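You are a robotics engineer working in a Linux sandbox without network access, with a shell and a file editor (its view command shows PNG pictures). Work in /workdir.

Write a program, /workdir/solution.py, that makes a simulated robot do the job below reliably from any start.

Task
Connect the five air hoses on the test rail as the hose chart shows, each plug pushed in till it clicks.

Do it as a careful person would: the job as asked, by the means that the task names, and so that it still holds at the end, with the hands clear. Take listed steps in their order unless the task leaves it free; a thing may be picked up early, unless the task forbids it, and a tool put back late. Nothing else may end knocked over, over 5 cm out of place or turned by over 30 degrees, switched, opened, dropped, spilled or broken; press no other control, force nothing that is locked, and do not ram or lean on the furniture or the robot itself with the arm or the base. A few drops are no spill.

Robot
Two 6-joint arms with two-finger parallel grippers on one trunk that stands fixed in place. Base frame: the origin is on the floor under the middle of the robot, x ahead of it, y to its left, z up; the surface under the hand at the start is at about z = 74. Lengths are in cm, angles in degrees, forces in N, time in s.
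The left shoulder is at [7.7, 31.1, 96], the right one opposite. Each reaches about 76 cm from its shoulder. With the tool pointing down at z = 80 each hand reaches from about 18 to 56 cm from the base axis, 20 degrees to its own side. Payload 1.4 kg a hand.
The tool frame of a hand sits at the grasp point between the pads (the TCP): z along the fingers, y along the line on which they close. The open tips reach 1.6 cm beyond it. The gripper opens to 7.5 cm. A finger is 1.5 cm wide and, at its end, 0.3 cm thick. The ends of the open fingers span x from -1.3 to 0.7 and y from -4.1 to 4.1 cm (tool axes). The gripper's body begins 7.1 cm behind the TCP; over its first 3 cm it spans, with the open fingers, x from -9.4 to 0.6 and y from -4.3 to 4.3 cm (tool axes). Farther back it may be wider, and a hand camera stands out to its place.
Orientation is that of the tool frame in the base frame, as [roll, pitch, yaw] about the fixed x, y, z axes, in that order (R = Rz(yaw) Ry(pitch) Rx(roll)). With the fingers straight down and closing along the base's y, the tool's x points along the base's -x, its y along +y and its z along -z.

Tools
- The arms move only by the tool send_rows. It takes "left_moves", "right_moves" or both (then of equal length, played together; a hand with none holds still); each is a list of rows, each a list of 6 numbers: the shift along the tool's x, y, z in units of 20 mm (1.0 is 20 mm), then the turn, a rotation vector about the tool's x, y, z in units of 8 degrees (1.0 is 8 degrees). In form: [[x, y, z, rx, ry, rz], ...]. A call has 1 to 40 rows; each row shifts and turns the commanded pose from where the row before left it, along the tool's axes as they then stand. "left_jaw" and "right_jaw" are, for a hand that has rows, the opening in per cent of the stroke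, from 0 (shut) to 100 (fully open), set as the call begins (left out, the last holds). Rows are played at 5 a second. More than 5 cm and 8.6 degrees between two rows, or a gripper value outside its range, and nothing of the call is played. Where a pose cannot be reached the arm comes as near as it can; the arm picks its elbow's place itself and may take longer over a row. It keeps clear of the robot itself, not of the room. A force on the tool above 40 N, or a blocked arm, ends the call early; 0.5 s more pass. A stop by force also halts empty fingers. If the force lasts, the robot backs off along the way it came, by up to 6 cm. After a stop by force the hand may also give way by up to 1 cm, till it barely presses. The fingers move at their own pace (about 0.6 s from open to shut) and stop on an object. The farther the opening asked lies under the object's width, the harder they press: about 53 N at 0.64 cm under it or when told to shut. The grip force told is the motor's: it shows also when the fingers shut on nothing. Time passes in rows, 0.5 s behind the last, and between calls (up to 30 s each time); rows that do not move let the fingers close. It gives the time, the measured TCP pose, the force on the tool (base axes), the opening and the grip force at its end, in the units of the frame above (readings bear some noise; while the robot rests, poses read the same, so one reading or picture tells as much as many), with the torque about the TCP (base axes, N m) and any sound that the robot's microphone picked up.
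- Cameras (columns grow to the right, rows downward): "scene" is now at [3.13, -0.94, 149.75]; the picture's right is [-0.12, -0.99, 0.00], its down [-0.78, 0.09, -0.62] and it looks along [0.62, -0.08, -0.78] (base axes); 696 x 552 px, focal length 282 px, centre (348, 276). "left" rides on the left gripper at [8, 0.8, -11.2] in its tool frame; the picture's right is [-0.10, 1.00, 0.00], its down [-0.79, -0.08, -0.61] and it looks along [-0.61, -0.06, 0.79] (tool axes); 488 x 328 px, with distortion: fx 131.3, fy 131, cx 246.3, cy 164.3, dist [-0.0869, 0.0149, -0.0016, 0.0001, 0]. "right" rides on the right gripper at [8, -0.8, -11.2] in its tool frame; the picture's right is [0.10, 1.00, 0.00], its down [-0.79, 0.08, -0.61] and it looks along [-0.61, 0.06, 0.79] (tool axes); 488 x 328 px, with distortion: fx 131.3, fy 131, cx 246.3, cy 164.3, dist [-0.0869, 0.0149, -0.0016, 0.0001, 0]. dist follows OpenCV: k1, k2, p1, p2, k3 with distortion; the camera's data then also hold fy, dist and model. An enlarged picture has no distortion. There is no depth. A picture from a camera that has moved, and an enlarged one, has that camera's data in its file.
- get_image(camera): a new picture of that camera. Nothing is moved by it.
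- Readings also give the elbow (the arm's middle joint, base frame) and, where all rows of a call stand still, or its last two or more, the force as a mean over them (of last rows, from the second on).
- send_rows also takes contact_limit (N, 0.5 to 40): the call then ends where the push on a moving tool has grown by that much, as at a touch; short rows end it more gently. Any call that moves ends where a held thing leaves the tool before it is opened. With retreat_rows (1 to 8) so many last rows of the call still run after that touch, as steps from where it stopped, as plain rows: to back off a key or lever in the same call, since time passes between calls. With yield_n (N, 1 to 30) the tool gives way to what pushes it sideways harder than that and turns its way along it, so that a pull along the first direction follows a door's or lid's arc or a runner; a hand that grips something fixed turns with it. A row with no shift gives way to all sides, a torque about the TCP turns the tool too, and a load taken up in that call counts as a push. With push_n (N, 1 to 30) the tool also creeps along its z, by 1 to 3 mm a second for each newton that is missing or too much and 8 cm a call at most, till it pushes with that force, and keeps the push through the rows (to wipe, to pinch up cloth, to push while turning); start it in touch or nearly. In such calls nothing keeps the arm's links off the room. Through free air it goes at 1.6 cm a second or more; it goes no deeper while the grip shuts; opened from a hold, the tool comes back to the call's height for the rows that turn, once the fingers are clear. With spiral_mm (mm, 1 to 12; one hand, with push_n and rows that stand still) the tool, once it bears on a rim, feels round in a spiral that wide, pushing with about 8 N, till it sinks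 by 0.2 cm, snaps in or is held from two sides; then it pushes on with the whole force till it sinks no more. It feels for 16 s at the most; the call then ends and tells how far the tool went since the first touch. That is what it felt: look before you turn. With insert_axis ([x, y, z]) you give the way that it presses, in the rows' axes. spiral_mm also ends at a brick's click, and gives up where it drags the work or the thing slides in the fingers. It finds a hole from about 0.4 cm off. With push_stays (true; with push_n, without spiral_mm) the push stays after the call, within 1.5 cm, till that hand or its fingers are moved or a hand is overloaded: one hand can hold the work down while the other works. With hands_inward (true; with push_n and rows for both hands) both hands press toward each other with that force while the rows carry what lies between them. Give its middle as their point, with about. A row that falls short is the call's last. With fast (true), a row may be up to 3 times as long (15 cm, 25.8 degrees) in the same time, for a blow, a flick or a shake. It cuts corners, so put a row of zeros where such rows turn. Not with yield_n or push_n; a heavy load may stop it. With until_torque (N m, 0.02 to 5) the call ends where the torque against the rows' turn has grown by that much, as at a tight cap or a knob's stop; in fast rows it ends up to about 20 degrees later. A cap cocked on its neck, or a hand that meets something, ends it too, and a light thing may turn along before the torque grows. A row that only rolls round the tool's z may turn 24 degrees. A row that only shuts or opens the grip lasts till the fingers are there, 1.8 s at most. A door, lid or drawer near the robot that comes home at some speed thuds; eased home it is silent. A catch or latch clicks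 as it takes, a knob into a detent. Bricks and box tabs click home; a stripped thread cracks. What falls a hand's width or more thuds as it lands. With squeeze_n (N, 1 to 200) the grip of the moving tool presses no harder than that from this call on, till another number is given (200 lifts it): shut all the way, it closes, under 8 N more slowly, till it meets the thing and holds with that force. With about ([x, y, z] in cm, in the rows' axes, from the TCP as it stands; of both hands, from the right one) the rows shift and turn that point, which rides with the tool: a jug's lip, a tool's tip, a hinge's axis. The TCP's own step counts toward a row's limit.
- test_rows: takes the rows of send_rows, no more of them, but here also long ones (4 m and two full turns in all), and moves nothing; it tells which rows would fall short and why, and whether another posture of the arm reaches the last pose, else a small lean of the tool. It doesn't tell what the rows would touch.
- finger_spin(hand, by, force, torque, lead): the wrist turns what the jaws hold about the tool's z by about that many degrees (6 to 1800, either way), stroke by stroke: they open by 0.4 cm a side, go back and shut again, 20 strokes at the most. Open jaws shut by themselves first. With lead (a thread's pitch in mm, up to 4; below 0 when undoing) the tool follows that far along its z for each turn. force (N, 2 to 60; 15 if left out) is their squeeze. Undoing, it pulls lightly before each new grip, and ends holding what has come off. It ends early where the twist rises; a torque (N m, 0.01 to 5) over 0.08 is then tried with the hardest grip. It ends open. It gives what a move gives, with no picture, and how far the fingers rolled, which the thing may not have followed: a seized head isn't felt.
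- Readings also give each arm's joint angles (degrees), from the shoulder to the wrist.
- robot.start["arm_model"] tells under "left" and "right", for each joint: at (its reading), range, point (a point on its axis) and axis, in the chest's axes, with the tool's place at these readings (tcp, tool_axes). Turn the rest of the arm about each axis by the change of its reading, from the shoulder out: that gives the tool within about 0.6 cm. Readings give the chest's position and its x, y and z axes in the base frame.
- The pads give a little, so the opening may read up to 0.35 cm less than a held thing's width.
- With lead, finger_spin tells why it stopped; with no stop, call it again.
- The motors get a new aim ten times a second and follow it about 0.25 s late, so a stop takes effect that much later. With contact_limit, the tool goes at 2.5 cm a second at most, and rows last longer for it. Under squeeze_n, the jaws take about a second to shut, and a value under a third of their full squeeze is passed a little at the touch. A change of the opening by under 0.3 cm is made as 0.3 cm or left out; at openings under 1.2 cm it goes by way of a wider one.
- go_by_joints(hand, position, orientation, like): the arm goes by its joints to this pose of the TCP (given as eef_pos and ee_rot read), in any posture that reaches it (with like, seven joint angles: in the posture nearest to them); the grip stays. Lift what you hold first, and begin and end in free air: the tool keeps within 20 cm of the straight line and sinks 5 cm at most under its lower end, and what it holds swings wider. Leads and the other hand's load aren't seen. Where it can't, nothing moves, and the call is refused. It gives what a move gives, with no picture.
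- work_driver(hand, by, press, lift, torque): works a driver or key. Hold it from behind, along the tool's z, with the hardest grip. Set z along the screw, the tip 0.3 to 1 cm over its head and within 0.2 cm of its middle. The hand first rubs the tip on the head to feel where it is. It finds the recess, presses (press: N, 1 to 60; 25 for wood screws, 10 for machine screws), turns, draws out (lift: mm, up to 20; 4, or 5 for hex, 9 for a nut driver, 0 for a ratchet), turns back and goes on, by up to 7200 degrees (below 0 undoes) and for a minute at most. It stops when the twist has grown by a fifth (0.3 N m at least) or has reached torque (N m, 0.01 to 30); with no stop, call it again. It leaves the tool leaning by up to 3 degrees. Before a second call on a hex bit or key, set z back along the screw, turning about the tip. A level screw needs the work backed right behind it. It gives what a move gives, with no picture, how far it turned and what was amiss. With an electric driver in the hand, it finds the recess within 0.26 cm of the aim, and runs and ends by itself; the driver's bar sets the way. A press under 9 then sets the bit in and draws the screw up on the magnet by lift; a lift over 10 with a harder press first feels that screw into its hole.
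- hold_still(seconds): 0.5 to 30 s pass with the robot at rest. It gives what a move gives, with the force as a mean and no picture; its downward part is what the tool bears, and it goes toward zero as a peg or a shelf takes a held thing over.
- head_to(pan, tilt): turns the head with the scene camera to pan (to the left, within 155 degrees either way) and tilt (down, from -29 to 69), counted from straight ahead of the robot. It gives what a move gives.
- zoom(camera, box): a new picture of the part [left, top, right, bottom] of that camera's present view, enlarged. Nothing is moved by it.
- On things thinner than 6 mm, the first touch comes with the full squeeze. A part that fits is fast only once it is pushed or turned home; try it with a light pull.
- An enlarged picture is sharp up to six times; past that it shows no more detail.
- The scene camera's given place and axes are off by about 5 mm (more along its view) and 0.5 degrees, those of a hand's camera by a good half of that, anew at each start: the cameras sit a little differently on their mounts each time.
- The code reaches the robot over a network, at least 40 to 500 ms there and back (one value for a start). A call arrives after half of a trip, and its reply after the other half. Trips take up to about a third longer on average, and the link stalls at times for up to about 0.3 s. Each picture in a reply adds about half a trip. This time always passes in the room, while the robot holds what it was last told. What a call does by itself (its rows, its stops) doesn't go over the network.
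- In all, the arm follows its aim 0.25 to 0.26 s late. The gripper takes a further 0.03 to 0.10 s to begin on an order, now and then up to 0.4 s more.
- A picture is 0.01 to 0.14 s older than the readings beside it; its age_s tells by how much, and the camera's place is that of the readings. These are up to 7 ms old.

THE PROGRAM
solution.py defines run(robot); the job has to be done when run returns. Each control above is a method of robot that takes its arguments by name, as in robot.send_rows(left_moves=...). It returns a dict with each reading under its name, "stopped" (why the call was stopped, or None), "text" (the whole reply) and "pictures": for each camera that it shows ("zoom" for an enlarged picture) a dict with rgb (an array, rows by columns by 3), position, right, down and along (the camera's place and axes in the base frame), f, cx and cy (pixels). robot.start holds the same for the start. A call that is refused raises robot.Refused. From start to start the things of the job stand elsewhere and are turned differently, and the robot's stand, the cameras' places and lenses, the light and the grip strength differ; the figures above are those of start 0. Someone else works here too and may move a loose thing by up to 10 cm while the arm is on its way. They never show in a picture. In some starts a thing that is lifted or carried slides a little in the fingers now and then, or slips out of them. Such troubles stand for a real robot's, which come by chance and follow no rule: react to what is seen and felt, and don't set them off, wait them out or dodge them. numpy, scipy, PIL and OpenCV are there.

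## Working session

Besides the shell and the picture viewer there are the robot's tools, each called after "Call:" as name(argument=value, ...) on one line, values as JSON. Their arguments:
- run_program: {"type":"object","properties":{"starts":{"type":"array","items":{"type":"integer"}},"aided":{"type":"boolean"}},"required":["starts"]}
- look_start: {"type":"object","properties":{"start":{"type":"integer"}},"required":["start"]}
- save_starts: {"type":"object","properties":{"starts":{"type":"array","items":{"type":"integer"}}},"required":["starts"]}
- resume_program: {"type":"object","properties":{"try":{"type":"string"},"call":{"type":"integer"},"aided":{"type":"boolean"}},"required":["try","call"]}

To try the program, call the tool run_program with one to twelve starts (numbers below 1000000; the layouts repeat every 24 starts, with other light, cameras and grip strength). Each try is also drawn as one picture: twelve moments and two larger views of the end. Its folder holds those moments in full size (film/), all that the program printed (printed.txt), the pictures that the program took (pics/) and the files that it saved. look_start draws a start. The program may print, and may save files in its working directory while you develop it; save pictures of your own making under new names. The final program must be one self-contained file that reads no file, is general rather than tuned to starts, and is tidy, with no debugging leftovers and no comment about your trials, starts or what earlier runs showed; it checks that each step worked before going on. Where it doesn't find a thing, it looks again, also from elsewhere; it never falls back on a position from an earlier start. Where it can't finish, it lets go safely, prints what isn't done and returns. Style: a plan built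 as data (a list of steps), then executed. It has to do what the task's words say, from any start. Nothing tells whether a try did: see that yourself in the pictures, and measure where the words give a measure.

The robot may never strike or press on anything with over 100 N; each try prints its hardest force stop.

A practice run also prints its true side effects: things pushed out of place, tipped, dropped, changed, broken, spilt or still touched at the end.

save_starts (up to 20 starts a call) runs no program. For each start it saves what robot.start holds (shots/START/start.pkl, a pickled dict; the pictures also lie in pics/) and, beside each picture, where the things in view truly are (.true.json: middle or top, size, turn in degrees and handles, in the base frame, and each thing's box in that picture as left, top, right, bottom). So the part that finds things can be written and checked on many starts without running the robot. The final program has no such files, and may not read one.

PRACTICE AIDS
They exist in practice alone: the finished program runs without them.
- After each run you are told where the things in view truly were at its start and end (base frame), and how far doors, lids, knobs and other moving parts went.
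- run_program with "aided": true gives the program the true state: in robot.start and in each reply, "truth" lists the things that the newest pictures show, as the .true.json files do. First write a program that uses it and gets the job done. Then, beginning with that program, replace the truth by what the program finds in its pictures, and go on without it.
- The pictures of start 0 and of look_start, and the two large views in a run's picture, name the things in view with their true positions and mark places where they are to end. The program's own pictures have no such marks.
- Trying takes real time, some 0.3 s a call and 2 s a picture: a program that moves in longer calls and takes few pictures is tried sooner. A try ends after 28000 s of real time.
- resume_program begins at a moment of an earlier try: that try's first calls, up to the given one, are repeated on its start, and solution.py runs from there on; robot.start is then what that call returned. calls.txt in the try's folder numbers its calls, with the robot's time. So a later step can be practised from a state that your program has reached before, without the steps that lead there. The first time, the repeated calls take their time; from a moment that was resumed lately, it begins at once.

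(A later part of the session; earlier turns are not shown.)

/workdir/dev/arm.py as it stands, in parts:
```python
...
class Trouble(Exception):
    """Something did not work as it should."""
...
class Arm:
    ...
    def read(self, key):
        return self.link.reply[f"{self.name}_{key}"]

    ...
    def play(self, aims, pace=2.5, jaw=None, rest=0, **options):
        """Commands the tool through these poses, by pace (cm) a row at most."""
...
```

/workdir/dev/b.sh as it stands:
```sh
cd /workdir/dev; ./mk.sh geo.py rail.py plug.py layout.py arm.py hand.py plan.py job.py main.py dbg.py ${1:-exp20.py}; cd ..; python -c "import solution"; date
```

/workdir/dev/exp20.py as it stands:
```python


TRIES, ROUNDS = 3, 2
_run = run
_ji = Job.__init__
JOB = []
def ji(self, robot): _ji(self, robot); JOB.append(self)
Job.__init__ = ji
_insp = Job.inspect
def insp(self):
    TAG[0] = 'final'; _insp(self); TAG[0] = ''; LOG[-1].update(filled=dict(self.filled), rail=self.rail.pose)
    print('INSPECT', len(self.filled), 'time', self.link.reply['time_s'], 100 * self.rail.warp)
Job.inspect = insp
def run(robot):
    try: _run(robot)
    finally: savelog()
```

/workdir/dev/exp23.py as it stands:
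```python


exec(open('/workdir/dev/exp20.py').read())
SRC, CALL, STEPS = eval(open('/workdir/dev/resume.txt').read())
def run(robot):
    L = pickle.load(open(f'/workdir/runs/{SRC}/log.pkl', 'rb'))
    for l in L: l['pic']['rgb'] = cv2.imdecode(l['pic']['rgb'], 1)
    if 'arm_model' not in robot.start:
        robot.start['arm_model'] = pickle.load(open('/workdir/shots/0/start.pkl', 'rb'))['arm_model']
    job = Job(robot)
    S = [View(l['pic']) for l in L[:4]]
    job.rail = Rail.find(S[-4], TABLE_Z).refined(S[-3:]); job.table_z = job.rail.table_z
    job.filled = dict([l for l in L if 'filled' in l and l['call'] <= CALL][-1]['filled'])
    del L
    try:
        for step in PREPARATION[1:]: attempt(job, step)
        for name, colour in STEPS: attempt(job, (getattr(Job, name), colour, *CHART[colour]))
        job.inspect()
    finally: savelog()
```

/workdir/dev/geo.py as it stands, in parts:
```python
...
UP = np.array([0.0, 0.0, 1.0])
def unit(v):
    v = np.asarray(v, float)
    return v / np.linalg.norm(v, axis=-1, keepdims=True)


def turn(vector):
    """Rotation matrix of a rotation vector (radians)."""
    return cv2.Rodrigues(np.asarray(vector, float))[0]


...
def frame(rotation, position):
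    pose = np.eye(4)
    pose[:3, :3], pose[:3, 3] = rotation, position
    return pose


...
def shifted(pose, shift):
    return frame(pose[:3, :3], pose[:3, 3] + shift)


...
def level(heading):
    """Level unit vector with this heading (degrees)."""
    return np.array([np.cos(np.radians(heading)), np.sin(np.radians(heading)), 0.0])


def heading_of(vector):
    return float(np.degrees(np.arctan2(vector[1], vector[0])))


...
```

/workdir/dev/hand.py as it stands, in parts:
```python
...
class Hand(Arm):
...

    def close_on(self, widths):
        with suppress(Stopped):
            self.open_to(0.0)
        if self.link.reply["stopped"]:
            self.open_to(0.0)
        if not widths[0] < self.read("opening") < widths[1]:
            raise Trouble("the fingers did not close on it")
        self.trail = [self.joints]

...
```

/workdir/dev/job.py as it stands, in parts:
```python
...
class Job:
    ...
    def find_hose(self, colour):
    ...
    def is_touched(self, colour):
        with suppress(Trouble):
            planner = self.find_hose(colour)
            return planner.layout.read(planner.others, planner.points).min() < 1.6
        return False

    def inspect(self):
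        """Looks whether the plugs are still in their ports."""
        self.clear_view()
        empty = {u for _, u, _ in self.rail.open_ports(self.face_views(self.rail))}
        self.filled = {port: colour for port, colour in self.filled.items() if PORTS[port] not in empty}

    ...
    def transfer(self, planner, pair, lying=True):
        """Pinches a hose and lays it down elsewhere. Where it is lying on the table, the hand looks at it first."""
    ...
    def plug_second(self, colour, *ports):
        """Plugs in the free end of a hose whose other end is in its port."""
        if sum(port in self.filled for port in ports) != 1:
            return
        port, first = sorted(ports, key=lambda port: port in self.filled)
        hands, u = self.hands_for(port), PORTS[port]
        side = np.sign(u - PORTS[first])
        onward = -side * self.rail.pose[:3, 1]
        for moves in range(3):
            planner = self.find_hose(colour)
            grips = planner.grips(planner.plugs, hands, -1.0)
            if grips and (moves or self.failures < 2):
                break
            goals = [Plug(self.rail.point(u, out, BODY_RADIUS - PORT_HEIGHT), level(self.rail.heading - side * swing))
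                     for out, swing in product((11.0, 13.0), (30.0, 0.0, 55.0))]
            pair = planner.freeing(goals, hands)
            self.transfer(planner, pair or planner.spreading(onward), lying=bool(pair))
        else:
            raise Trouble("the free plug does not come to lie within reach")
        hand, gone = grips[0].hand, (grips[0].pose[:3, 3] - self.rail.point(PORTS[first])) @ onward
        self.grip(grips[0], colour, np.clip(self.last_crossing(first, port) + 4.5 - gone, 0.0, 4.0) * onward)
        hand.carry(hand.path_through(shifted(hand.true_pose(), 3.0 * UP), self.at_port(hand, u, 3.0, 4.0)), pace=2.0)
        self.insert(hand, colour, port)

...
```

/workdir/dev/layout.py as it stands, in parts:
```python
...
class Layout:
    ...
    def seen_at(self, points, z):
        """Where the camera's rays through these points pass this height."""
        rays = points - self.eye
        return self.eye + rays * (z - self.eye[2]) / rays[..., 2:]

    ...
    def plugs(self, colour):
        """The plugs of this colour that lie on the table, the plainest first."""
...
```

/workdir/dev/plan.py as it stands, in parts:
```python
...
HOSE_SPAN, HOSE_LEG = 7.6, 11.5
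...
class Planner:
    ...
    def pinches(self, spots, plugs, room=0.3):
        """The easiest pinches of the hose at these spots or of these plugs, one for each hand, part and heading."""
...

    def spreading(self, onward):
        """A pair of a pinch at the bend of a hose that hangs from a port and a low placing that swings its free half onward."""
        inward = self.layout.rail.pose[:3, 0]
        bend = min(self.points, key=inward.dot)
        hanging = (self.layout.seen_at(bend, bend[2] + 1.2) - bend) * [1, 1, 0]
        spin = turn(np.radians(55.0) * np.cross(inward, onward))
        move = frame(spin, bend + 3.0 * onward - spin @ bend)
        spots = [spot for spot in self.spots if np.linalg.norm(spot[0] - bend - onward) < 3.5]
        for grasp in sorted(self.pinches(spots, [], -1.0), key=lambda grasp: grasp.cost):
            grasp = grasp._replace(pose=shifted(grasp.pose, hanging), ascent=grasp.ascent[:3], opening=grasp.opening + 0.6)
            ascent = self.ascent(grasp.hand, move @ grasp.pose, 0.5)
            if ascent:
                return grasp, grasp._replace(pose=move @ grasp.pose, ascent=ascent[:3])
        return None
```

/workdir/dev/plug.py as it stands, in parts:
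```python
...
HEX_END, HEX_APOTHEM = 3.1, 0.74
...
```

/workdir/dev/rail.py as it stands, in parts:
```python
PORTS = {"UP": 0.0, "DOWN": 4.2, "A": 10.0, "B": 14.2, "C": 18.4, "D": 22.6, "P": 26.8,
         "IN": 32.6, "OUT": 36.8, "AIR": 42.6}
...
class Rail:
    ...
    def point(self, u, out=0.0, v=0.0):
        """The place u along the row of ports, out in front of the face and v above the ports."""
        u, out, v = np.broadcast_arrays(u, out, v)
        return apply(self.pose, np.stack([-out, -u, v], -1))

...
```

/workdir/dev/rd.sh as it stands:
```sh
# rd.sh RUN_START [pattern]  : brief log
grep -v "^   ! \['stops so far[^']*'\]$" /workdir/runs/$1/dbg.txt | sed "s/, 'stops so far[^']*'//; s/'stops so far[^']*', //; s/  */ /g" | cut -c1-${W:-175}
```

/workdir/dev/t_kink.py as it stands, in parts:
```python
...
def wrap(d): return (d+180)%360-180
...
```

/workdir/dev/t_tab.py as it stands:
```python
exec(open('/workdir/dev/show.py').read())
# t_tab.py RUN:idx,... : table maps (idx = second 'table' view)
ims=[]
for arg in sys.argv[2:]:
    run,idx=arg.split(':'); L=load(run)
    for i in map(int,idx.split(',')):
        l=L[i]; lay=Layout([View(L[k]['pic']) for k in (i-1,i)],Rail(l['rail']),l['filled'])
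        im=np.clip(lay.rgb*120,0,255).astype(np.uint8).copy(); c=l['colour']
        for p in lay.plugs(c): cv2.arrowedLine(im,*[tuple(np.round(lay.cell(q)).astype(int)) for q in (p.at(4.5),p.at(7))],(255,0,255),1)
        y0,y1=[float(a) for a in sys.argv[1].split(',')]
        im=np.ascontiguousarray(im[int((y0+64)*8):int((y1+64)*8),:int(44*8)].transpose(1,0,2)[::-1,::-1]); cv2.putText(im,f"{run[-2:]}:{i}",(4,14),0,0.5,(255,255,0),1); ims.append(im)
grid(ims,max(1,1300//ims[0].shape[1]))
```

```bash
cd /workdir; W=200 bash dev/rd.sh 040_start70 | grep -E "FOUND|TRANSFER|TAKE|plug_|closed|INSPECT|heard" | sed -n '/FOUND green/,$p' | cut -c1-190
```

```text
c322 [101] FOUND green ['[64.91 24.8 74.34] -105 90 s1 free'] 17 spots t=641
c322 TRANSFER left hose at [56.1 38.1 75. ] hd 6 tilt 40 open 3.6 cost 4.1 -> at [34. 34.5 75. ] hd 90 tilt 40 open 3.6 cost 1.6 trail [ 8.49 -15.87] | ['[64.8, 25.1, 74.8] -111 90']
 closed 0.49 miss [ 0. -0.07 0.47] [-1.8, 0.4, 4.2]
plug_ RELEASED at [50.67 41.45 94.17] []
plug_first green IN C: released
c340 [104] FOUND green ['[53.09 38.42 74.34] -158 90 s1 free', '[52.05 47.53 74.34] -165 90 s-1 free'] 19 spots t=677
c340 TRANSFER left plug at [52.2 47.8 75. ] hd -7 tilt 40 open 4.8 cost 1.2 -> at [37. 37.5 75. ] hd 89 tilt 40 open 4.8 cost 3.1 trail [-1.52 -5.92] | ['[51.8, 48.1, 74.8] 20 90']
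 closed 1.47 miss [-0.01 -0.19 0.27] [0.2, 0.7, 2.1]
c357 [107] FOUND green ['[37.62 35.52 74.34] -90 90 s-1 free', '[53.3 35.98 74.34] -38 90 s-1 TANGLED'] 20 spots t=719
c357 TRANSFER left plug at [37.5 36.7 75.1] hd -68 tilt 30 open 4.8 cost 1.7 -> at [49. 37.5 75.1] hd 28 tilt 30 open 4.8 cost 0.5 trail [ 5.32 -3. ] | ['[37.7, 35.8, 74.8] 95 90']
 closed 1.54 miss [ 0.02 -0.17 0.26] [0.5, 0.6, 5.9]
c374 [110] FOUND green ['[51.54 38.45 74.34] 23 90 s-1 free', '[47.14 50.8 74.34] 53 90 s1 free'] 19 spots t=760
c374 TAKE green left plug at [50. 37.8 75.1] hd 22 tilt 40 open 3.6 cost 0.0 | ['[51.5, 39.0, 74.8] -154 90']
 closed 1.54 miss [-0.11 -0.13 -0.03] [0.1, 0.4, 2.1]
 ! ['heard: snap']
c409 [123] FOUND green ['[44.3 8.86 74.34] 60 90 s1 free'] 21 spots t=837
c409 TAKE green right plug at [43.5 7.4 75.1] hd 60 tilt 40 open 3.6 cost 0.4 | ['[48.1, -6.3, 78.5] -180 91'] [-0. 0.22 0. ]
 closed 1.5 miss [-0.17 -0.15 -0.21] [-3.9, -2.2, 3.0]
plug_ RELEASED at [42.87 6.79 82.17] []
plug_second green IN C: released
c429 [128] FOUND green ['[47.36 6.17 74.34] 30 90 s1 free'] 22 spots t=872
c429 TRANSFER left hose at [36.5 4.1 75. ] hd -71 tilt 40 open 4.2 cost 2.1 -> at [37.3 6.9 75. ] hd -16 tilt 40 open 4.2 cost 2.1 trail [15.64 3.92] | ['[48.1, -6.3, 78.5] -180 91']
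 closed 0.42 miss [-0.14 -0.01 0.16] [-2.0, 3.6, 10.2]
c445 [130] FOUND green ['[47.73 8.98 74.34] 45 90 s1 free'] 19 spots t=902
c445 TRANSFER left hose at [37.1 5.2 75. ] hd -73 tilt 40 open 4.2 cost 2.1 -> at [37. 7.4 75. ] hd -18 tilt 40 open 4.2 cost 2.1 trail [14.86 6.5 ] | ['[48.0, -6.3, 78.5] 178 90']
 closed 0.45 miss [-0.1 -0.02 0.18] [-1.1, 3.7, 9.5]
c461 [132] FOUND green ['[47.89 10.42 74.34] 53 90 s1 free'] 19 spots t=930
c461 TRANSFER left hose at [38.3 4.8 75. ] hd -70 tilt 40 open 5.0 cost 2.8 -> at [39. 7.6 75. ] hd -15 tilt 40 open 5.0 cost 2.8 trail [13.34 9. ] | ['[48.0, -6.3, 78.5] 178 90']
 closed 0.45 miss [-0.07 -0.02 0.19] [-0.9, 1.4, 5.8]
plug_second green IN C: the free plug does not come to lie within reach
c479 [134] FOUND green ['[47.68 11.24 74.34] 60 90 s1 free'] 19 spots t=962
c479 TRANSFER left hose at [40. 4.2 74.9] hd -35 tilt 47 open 4.2 cost 4.7 -> at [41.3 7.9 74.9] hd 20 tilt 47 open 4.2 cost 4.7 trail [10.83 11.08] | ['[47.9, -6.2, 78.5] 178 90']
 closed 0.24 miss [-0.71 0.52 0.08] [-2.6, 1.7, 7.3]
 ! ['heard: pop']
c495 [136] FOUND green ['[49.07 -6.72 74.34] -15 90 s-1 free', '[47.77 11.42 74.34] 53 90 s1 free'] 19 spots t=991
c495 TRANSFER left hose at [40.3 4.5 75. ] hd -60 tilt 44 open 5.8 cost 5.6 -> at [41. 7.6 75. ] hd -5 tilt 44 open 5.8 cost 5.6 trail [12.78 -2.01] | ['[47.2, -6.0, 78.4] 171 94']
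 closed 0.45 miss [-0.47 0.25 0.16] [-2.3, 1.4, 5.5]
c511 [138] FOUND green ['[43.64 16.47 74.34] 98 90 s-1 TANGLED', '[46.75 -4.22 74.34] -90 90 s1 free'] 19 spots t=1020
c511 TRANSFER left hose at [40. 8.2 75. ] hd -42 tilt 40 open 5.0 cost 4.7 -> at [41. 11.3 75. ] hd 13 tilt 40 open 5.0 cost 4.7 trail [11.09 -4.57] | ['[46.1, -3.5, 75.8] 165 42']
 closed 0.38 miss [-0.19 0.05 0.2 ] [-3.7, 2.7, 11.5]
plug_second green IN C: the free plug does not come to lie within reach
c529 [140] FOUND green ['[33.09 17.83 74.34] 158 90 s-1 free', '[45.86 -0.55 74.34] -128 90 s1 free'] 19 spots t=1050
c529 TRANSFER left plug at [33.9 17.5 75.2] hd -0 tilt 15 open 4.8 cost 3.0 -> at [39.2 7.9 75.2] hd -128 tilt 15 open 4.8 cost 3.0 trail [-4.81 -3.77] | ['[45.5, 0.1, 75.8] -168 39']
 closed 1.47 miss [-0.43 0.24 -0.1 ] [-1.7, 2.4, 6.8]
c546 [143] FOUND green ['[42.72 -7.11 74.34] -8 90 s-1 free', '[39.09 12.2 74.34] 75 90 s1 free'] 16 spots t=1081
c546 TAKE green right plug at [41.1 -6.9 75.1] hd -8 tilt 40 open 3.6 cost 0.4 | ['[42.4, -6.5, 74.8] 173 90'] [-0.02 4. 0. ]
 closed 0.0 miss [-1.14 -2.6 -1.92] [-1.22 -2.34 -1.59] [-1.18 -1.87 -1.13] [-0.34 0.46 -1.63] [-7.4, 1.0, 20.3]
plug_second green IN C: the fingers did not close on it
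c567 [147] FOUND yellow ['[60.25 37.27 74.34] -90 90 s-1 free', '[68. 36.77 74.34] -90 90 s1 free'] 20 spots t=1118
c567 TRANSFER left hose at [63.8 50.4 75. ] hd -0 tilt 40 open 3.6 cost 2.1 -> at [34. 43.5 75. ] hd 72 tilt 40 open 3.6 cost 1.2 trail [ 0.37 -18. ] | ['[68.2, 37.1, 74.8] -93 90', '[60.2, 
 closed 0.38 miss [-0.15 -0.11 0.46] [-2.4, -0.1, 3.0]
c584 [150] FOUND yellow ['[45.45 35.41 74.34] -15 90 s-1 free', '[48.66 42.05 74.34] -22 90 s1 free'] 20 spots t=1158
c584 TAKE yellow left plug at [47.1 42.7 75.1] hd -22 tilt 40 open 3.6 cost 0.4 | ['[48.4, 42.6, 74.9] -29 92', '[45.4, 35.9, 74.9] -20 93']
 closed 1.54 miss [-0.38 -0.16 0.02] [-0.12 -0.02 -0.01] [-1.2, -0.4, 3.4]
 ! ['heard: snap']
c618 [161] FOUND yellow ['[45.2 11.28 74.34] -15 90 s-1 free'] 21 spots t=1229
c618 TAKE yellow left plug at [43.6 11.7 75.1] hd -15 tilt 40 open 3.6 cost 0.1 | ['[48.2, 22.1, 78.5] 0 90', '[45.4, 11.8, 74.8] -17 90'] [ 0. -0.45 -0. ]
 closed 1.44 miss [-0.17 0.01 -0.11] [-1.0, -1.0, 3.8]
plug_ RELEASED at [41.94 12.12 81.47] []
plug_second yellow DOWN B: released
c638 [166] FOUND yellow ['[46.07 11.16 74.34] -15 90 s-1 free'] 20 spots t=1258
c638 TRANSFER left plug at [44.4 11.3 74.9] hd 7 tilt 47 open 4.8 cost 5.8 -> at [38.4 11. 74.9] hd -8 tilt 47 open 4.8 cost 5.8 trail [4.27 4.36] | ['[48.2, 22.1, 78.5] 0 90', '[46.1, 11.7,
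 closed 1.44 miss [-0.08 -0.07 -0.03] [-1.8, 3.1, 4.6]
c655 [169] FOUND yellow ['[46.16 9.92 74.34] -22 90 s-1 free'] 21 spots t=1283
c655 TAKE yellow left plug at [44.6 10.6 75.1] hd -22 tilt 40 open 3.6 cost 0.0 | ['[48.2, 22.1, 78.5] 0 90', '[46.3, 10.5, 74.8] -18 90'] [ 0. -0. -0.]
 closed 1.44 miss [-0.29 0.11 -0.09] [-0.2, -0.7, 2.0]
 ! ['heard: snap']
INSPECT 8 time 1350.2 [ 0.45 -0.42]
c691 [185] FOUND red [] 20 spots t=1350
c693 [187] FOUND green ['[37.99 9.84 74.34] 82 90 s1 free', '[43.22 -8.86 74.34] -8 90 s-1 free'] 14 spots t=1350
c693 TRANSFER right plug at [37.6 8.4 75. ] hd 60 tilt 40 open 4.8 cost 2.5 -> at [ 47.5 -34.5 75. ] hd 36 tilt 40 open 4.8 cost 0.5 trail [5.67 2.28] | ['[42.7, -8.3, 74.8] 173 90']
 closed 0.0 miss [-0.63 -0.45 -0.58] [-3.1, -3.3, 5.0]
plug_first green IN C: the fingers did not close on it
c706 [190] FOUND green ['[35.76 9.47 74.34] 98 90 s-1 TANGLED', '[43.73 -9.38 74.34] 0 90 s-1 free'] 15 spots t=1382
c706 TRANSFER right plug at [35.7 8. 75. ] hd 76 tilt 40 open 4.8 cost 1.3 -> at [ 52. -39. 75.] hd -20 tilt 40 open 4.8 cost 0.3 trail [-5.67 2.28] | ['[43.5, -8.9, 74.8] 179 90']
 closed 1.47 miss [-0.29 -0.18 -0.18] [-0.4, -1.9, 4.1]
c723 [193] FOUND green ['[ 30.23 -37.05 74.34] -128 90 s-1 free', '[ 53.2 -39.34 74.34] -15 90 s-1 TANGLED'] 18 spots t=1424
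c723 TRANSFER right plug at [ 52. -39. 75.1] hd -15 tilt 30 open 4.0 cost 0.6 -> at [ 47.5 -30. 75.1] hd 69 tilt 30 open 4.0 cost 0.9 trail [4.27 4.36] | ['[30.0, -36.4, 74.8] 55 90', '[52.4
 closed 1.57 miss [-0.09 -0.01 0.28] [0.5, -0.4, 3.2]
c740 [196] FOUND green ['[ 44.42 -50.64 74.34] -38 90 s-1 free', '[ 48.11 -28.66 74.34] 82 90 s-1 TANGLED'] 19 spots t=1463
c740 TAKE green right plug at [ 43.1 -49.6 75.1] hd -38 tilt 40 open 3.6 cost 0.1 | ['[43.9, -49.8, 74.8] 143 90', '[47.6, -28.1, 75.2] -91 66']
 closed 1.47 miss [-0.24 0.05 -0.17] [-0.1, 0.2, 4.0]
 ! ['heard: snap']
c772 [207] FOUND green ['[35.32 11.99 74.34] 120 90 s-1 free'] 18 spots t=1536
c772 TRANSFER right plug at [35.8 10.6 75. ] hd 98 tilt 40 open 4.8 cost 2.4 -> at [38.6 7.9 75. ] hd 8 tilt 40 open 4.8 cost 2.4 trail [-6.11 -0.06] | ['[48.1, -6.3, 78.5] -180 90']
 closed 0.49 miss [-0.47 -0.59 -0.77] [-0.38 -0.44 -0.73] [-0.26 -0.33 -0.68] [-0.27 -0.25 -0.68] [-0.3, -4.2, 8.5]
plug_second green IN C: the fingers did not close on it
c792 [210] FOUND green ['[35.3 11.04 74.34] 112 90 s1 free'] 17 spots t=1573
c792 TAKE green right plug at [35.9 9.5 75.1] hd 112 tilt 40 open 3.6 cost 1.4 | ['[48.1, -6.3, 78.5] -180 90'] [-0. 0. 0.]
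 closed 1.5 miss [-0.15 -0.19 0.04] [0.2, 1.4, 1.9]
 ! ['heard: snap']
INSPECT 10 time 1639.0 [ 0.45 -0.42]
```

```bash
cd /workdir/dev; python t_tab.py -22,28 040_start70:107,123,128,130,134,136,143,166,207
```

```text
(no output)
```

View /workdir/pics/a.png

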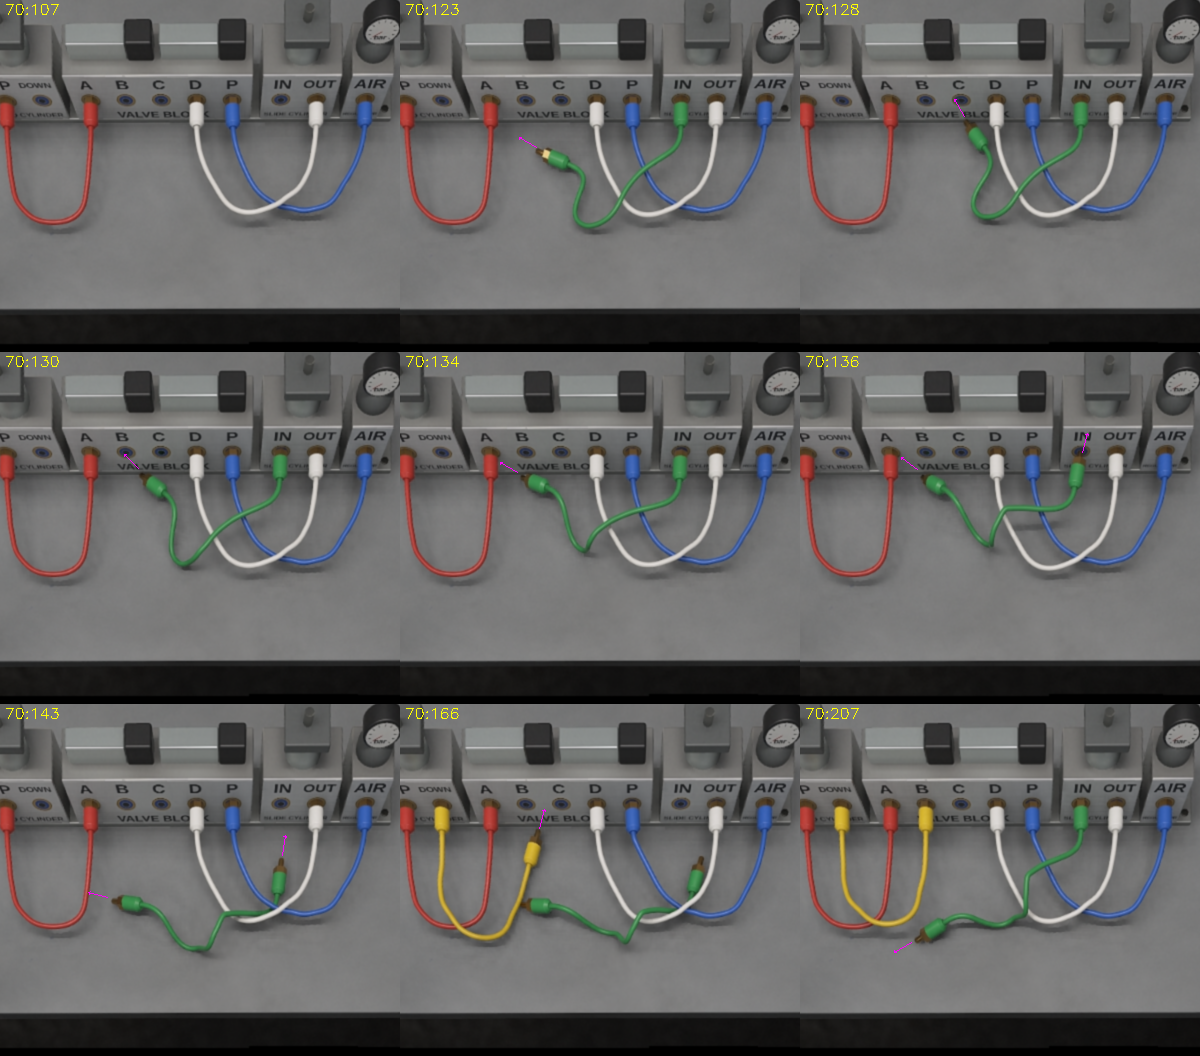

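```bash
cd /workdir/dev; python - <<'EOF'
s=open('plan.py').read()
i=s.index('    def spreading')
s=s[:i]+'''    def swinging(self, anchor, goal):
        """A pair of a pinch at the bend of a hose that hangs from an anchor and a low placing that swings its free plug to a goal.

        The two legs move like links, so that the plugged one is never drawn taut. The bend is overdone, as it springs back.
        """
        def span(one, other):
            return np.linalg.norm((one - other)[:2])

        inward = self.layout.rail.pose[:3, 0]
        end = self.plugs[0].middle if self.plugs else anchor + HOSE_SPAN * unit(goal - anchor) + 2.0 * inward
        spots = [spot for spot in self.spots if span(spot[0], anchor) > 9.0 and span(spot[0], end) > 7.0]
        for grasp in sorted(self.pinches(spots, [], -1.0), key=lambda grasp: grasp.cost):
            bend = self.layout.seen_at(grasp.pose[:3, 3], grasp.pose[2, 3] + 1.2)
            bend[2] = grasp.pose[2, 3]
            near, far, base = span(bend, anchor) - 0.5, span(bend, end), span(goal, anchor)
            angle = np.degrees(np.arccos(np.clip((near ** 2 + base ** 2 - far ** 2) / (2.0 * near * base), -1.0, 0.9)))
            place = np.r_[anchor[:2], bend[2]] + near * level(heading_of(goal - anchor) + angle * np.sign(np.cross(inward, goal - anchor)[2]))
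            twist = wrap(heading_of(goal - place) - heading_of(end - bend))
            pose = frame(turn(np.radians(twist + np.clip(1.5 * twist, -28.0, 28.0)) * UP) @ grasp.pose[:3, :3], place)
            ascent = self.ascent(grasp.hand, pose, 0.5)
            if ascent:
                grasp = grasp._replace(pose=frame(grasp.pose[:3, :3], bend), ascent=grasp.ascent[:3], opening=grasp.opening + 0.6)
                return grasp, grasp._replace(pose=pose, ascent=ascent[:3])
        return None
'''
open('plan.py','w').write(s)
s=open('job.py').read()
s=s.replace('''            self.transfer(planner, pair or planner.spreading(onward), lying=bool(pair))
''','''            self.transfer(planner, pair or planner.swinging(self.rail.point(PORTS[first], HEX_END), self.rail.point(u + side, 8.0)), lying=bool(pair))
''')
s=s.replace('''            planner = self.find_hose(colour)
            grips = planner.grips(planner.plugs, hands, -1.0)
''','''            planner = self.find_hose(colour)
            if len(planner.plugs) > 1:
                self.inspect()
                if first not in self.filled:
                    raise Trouble("the first plug has come out")
            grips = planner.grips(planner.plugs, hands, -1.0)
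''')
open('job.py','w').write(s)
EOF
echo "'040_start70', 429, [('plug_second','green')]" > resume.txt; bash b.sh exp23.py; sed -n 427,430p ../runs/040_start70/calls.txt
```

```text
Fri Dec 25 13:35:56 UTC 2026
427 872.4 s send_rows
428 872.5 s zoom
429 872.7 s zoom
430 879.3 s send_rows
```

Call:
resume_program(try="040_start70", call=429, aided=true)

```text
start 70: the program ran to its end; ended at 1026 s after 87 calls; force stops 1, the hardest at 40 N; side effects: none; picture: runs/041_start70/film.png
truly, at the start (base frame, cm): red air hose middle [42.1, -24.5, 74.5]; red plug middle [39.7, -15.4, 74.8], turned -10.0 degrees; red plug middle [47.2, -16.7, 74.8], turned -9.0 degrees; yellow air hose middle [64.8, 45.9, 74.5]; yellow plug middle [68.2, 37.1, 74.8], turned 177.0 degrees; yellow plug middle [60.7, 37.4, 74.8], turned 178.0 degrees; green air hose middle [59.9, 33.7, 74.8]; green plug middle [64.8, 25.1, 74.8], turned 159.0 degrees; white air hose middle [63.6, -27.9, 74.5]; white plug middle [55.9, -22.6, 74.8], turned 32.0 degrees; blue air hose middle [31.1, 8.6, 74.5]; blue plug middle [40.4, 9.9, 74.8], turned -107.0 degrees; blue plug middle [38.3, 2.6, 74.8], turned -106.0 degrees
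truly, at the end (base frame, cm): red air hose middle [39.7, 21.3, 77.8]; red plug middle [48.2, 26.3, 78.5], turned -90.0 degrees; red plug middle [48.2, 16.3, 78.5], turned -90.0 degrees; yellow air hose middle [64.8, 45.9, 74.5]; yellow plug middle [68.2, 37.1, 74.8], turned 177.0 degrees; yellow plug middle [60.2, 37.6, 74.8], turned 174.0 degrees; green air hose middle [41.2, 2.8, 77.5]; green plug middle [48.0, -6.3, 78.5], turned 89.0 degrees; green plug middle [48.1, 7.9, 78.5], turned 91.0 degrees; white air hose middle [40.0, -3.6, 78.1]; white plug middle [48.1, 3.6, 78.5], turned -89.0 degrees; white plug middle [48.1, -10.5, 78.5], turned -91.0 degrees; blue air hose middle [40.3, -8.5, 77.5]; blue plug middle [48.1, -0.6, 78.4], turned -89.0 degrees; blue plug middle [48.1, -16.3, 78.5], turned -91.0 degrees
```

```bash
cd /workdir; W=200 bash dev/rd.sh 041_start70 | tail -n +5 | head -40
```

```text
c20 [5] FOUND green ['[47.24 6.05 74.34] 30 90 s1 free'] 22 spots t=896
c20 TRANSFER left hose at [36.5 4.1 75. ] hd -71 tilt 40 open 4.2 cost 2.2 -> at [34.3 0.8 75. ] hd -4 tilt 40 open 4.2 cost 2.2 trail [15.53 3.76] | ['[48.1, -6.3, 78.5] -180 91', '[47.1, 6.6, 75.0] 
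 closed 0.38 miss [ 0.31 0.21 -0. ] [-2.9, 2.7, 11.4]
c36 [7] FOUND green ['[44.89 8.17 74.34] 53 90 s1 free'] 20 spots t=926
c36 TRANSFER left hose at [35.3 2.3 75. ] hd -46 tilt 40 open 4.2 cost 1.7 -> at [34.4 0.3 75. ] hd 3 tilt 40 open 4.2 cost 1.7 trail [13.41 9.27] | ['[48.1, -6.3, 78.5] -180 89', '[44.7, 8.6, 75.0] -
 ! ['stopped in row 1 (left hand): the force on the tool passed its limit at 40 N (the readings are from after the stop); the commanded pose is now the measured one']
 closed 0.38 miss [ 0.17 0.22 -0.08] [0.5, 0.0, 0.6]
c53 [9] FOUND green ['[42.34 9.82 74.34] 75 90 s1 free'] 19 spots t=955
c53 TAKE green right plug at [41.9 8.2 75.1] hd 75 tilt 40 open 3.6 cost 0.6 | ['[48.0, -6.3, 78.5] -180 89', '[42.3, 10.1, 75.0] -104 72'] [-0. 0. 0.]
 [10] lying green q0.87 d[0.02 0.26 0.51] [42.19 9.84 74.6 ] 68 73 | [42.3, 10.1, 75.0] -104 72
 [11] lying green q0.88 d[-0.05 0.24 0.06] [41.95 9.9 74.68] 68 73 | [42.3, 10.1, 75.0] -104 72
 closed 1.5 miss [ 0.04 -0.05 0.27] [-4.4, -3.3, 0.9]
 [12] held q0.80 sc0.67 r3/3 d[-0.06 0.01 0.05] s0.61 a0.20 t41 [41.4 9.44 78. ] 69 71 | [41.7, 9.7, 78.1] -103 70
 [13] held q0.81 sc0.57 r6/6 d[ 0.1 0.03 -0. ] s0.51 a0.21 t41 [45.04 6.72 78.91] -0 89 | [45.3, 6.9, 79.2] -180 89
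 [14] rail True [ 0.34 -0.37 -0.31] [-0.5 0.14 0.12]
 c68 tip [1.01 1.55 0.62] hd -0.2 p -0.9 | [45.3, 6.9, 79.2] -180 89
 c71 tip [ 0.09 0.73 -0.24] hd 0.5 p 0.2 | [46.1, 7.7, 78.3] -180 90
 c74 tip [-0.04 0.59 0.11] hd -0.4 p -0.2 | [46.3, 7.9, 78.6] -180 89
 c78 tip [-0.02 -0.41 0.02] hd -0.3 p -0.1 | [47.3, 7.9, 78.5] -180 90
 ! ['heard: snap']
INSPECT 8 time 1025.5 [ 0.36 -0.56]
```

```bash
cd /workdir; grep -H -B3 -A1 "passed its limit" runs/0[2-4][0-9]*/dbg.txt | sed 's/runs.//; s/dbg.txt//; s/(the readings.*//; s/  */ /g' | cut -c1-150 | tail -32; grep -h "closed 0\.[2-6]" runs/03[56]*/dbg.txt runs/040*/dbg.txt | sed 's/.*\[\(.*\)\] \[\(.*\), \(.*\), \(.*\)\]/\1 \4/' | awk '{print $3, $4}' | sort -n | awk '{printf "%s/%s ", $1, $2}'
```

```text
034_start33/-c633 [223] FOUND green ['[42.86 -4.7 74.59] 30 90 s1 free'] 21 spots t=1452
034_start33/-c633 TRANSFER right plug at [41.6 -5.4 75.3] hd 30 tilt 40 open 4.0 cost 5.0 -> at [39.1 -1.9 75.3] hd 30 tilt 40 open 4.0 cost 5.0 trail
034_start33/- [224] hose score 0.61 shift [-0.2 0. 0. ]
034_start33/: ! ['stopped in row 1 (right hand): the force on the tool passed its limit at 40 N 
034_start33/- closed 1.46 miss [ 1.53 -0.02 -0.01] [1.19 0.24 0.04] [1.06 0.3 0.11] [0.6, 0.4, 2.9]
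--
035_start48/-c431 [139] FOUND yellow ['[44.04 4.8 75.9 ] -22 90 s-1 free'] 21 spots t=875
035_start48/-c431 TRANSFER left hose at [34.4 10.2 76.7] hd -51 tilt 30 open 3.6 cost 1.3 -> at [34.3 5.2 76.7] hd -51 tilt 30 open 3.6 cost 1.3 trail
035_start48/- [140] hose score 0.58 shift [ 1.8 -1.8 -0.8]
035_start48/: ! ['stopped in row 1 (left hand): the force on the tool passed its limit at 40 N 
035_start48/- closed 0.49 miss [ 0.21 -0.14 -0.74] [-0.2, -0.6, 0.9]
--
041_start70/- closed 0.38 miss [ 0.31 0.21 -0. ] [-2.9, 2.7, 11.4]
041_start70/-c36 [7] FOUND green ['[44.89 8.17 74.34] 53 90 s1 free'] 20 spots t=926
041_start70/-c36 TRANSFER left hose at [35.3 2.3 75. ] hd -46 tilt 40 open 4.2 cost 1.7 -> at [34.4 0.3 75. ] hd 3 tilt 40 open 4.2 cost 1.7 trail [13
041_start70/: ! ['stopped in row 1 (left hand): the force on the tool passed its limit at 40 N 
041_start70/- closed 0.38 miss [ 0.17 0.22 -0.08] [0.5, 0.0, 0.6]
-0.74/0.9 -0.68/8.5 -0.48/11.4 -0.42/2.2 -0.32/6.7 -0.22/4.9 -0.21/4.3 -0.18/9.1 -0.12/7.9 -0.11/4.5 -0.1/13.2 -0.09/7.1 -0.08/6.6 -0.06/6.6 -0.04/11.9 -0.03/9.0 -0.02/12.3 -0.01/4.5 -0.01/4.7 -0./10.8 -0./4.4 0.01/5.6 0.01/5.8 0.02/13.9 0.03/4.7 0.03/5.8 0.04/11.2 0.04/8.3 0.06/4.2 0.07/5.2 0.07/5.4 0.08/4.3 0.08/4.3 0.08/4.5 0.08/7.3 0.09/4.9 0.09/5.5 0.09/5.6 0.11/4.3 0.11/6.0 0.11/9.6 0.12/4.0 0.12/5.1 0.14/2.5 0.14/3.6 0.14/4.9 0.16/10.2 0.16/10.5 0.16/3.6 0.16/5.5 0.18/9.5 0.19/5.1 0.19/5.8 0.2/11.5 0.21/7.0 0.22/10.1 0.22/5.1 0.22/7.9 0.25/1.5 0.25/2.5 0.25/4.8 0.26/6.4 0.26/7.4 0.28/5.5 0.28/8.0 0.3/12.2 0.34/3.7 0.34/5.0 0.34/5.5 0.34/7.9 0.35/5.0 0.35/6.3 0.35/8.3 0.37/4.0 0.37/5.0 0.38/7.2 0.39/4.3 0.4/3.8 0.42/4.3 0.42/5.1 0.46/3.0 0.47/1.1 0.47/3.9 0.47/4.2 0.5/1.4 0.5/8.0 0.53/2.4 0.54/3.0 
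```

```bash
cd /workdir/dev; python - <<'EOF'
s=open('hand.py').read()
s=s.replace('''            else:
                return

    def close_on(self, widths):
''','''            else:
                break
        if self.read("contact_force")[2] > 9.0:
            self.play([shifted(self.aim, 0.4 * UP)], rest=1)

    def close_on(self, widths):
''')
open('hand.py','w').write(s)
EOF
bash b.sh
```

```text
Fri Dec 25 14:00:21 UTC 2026
```

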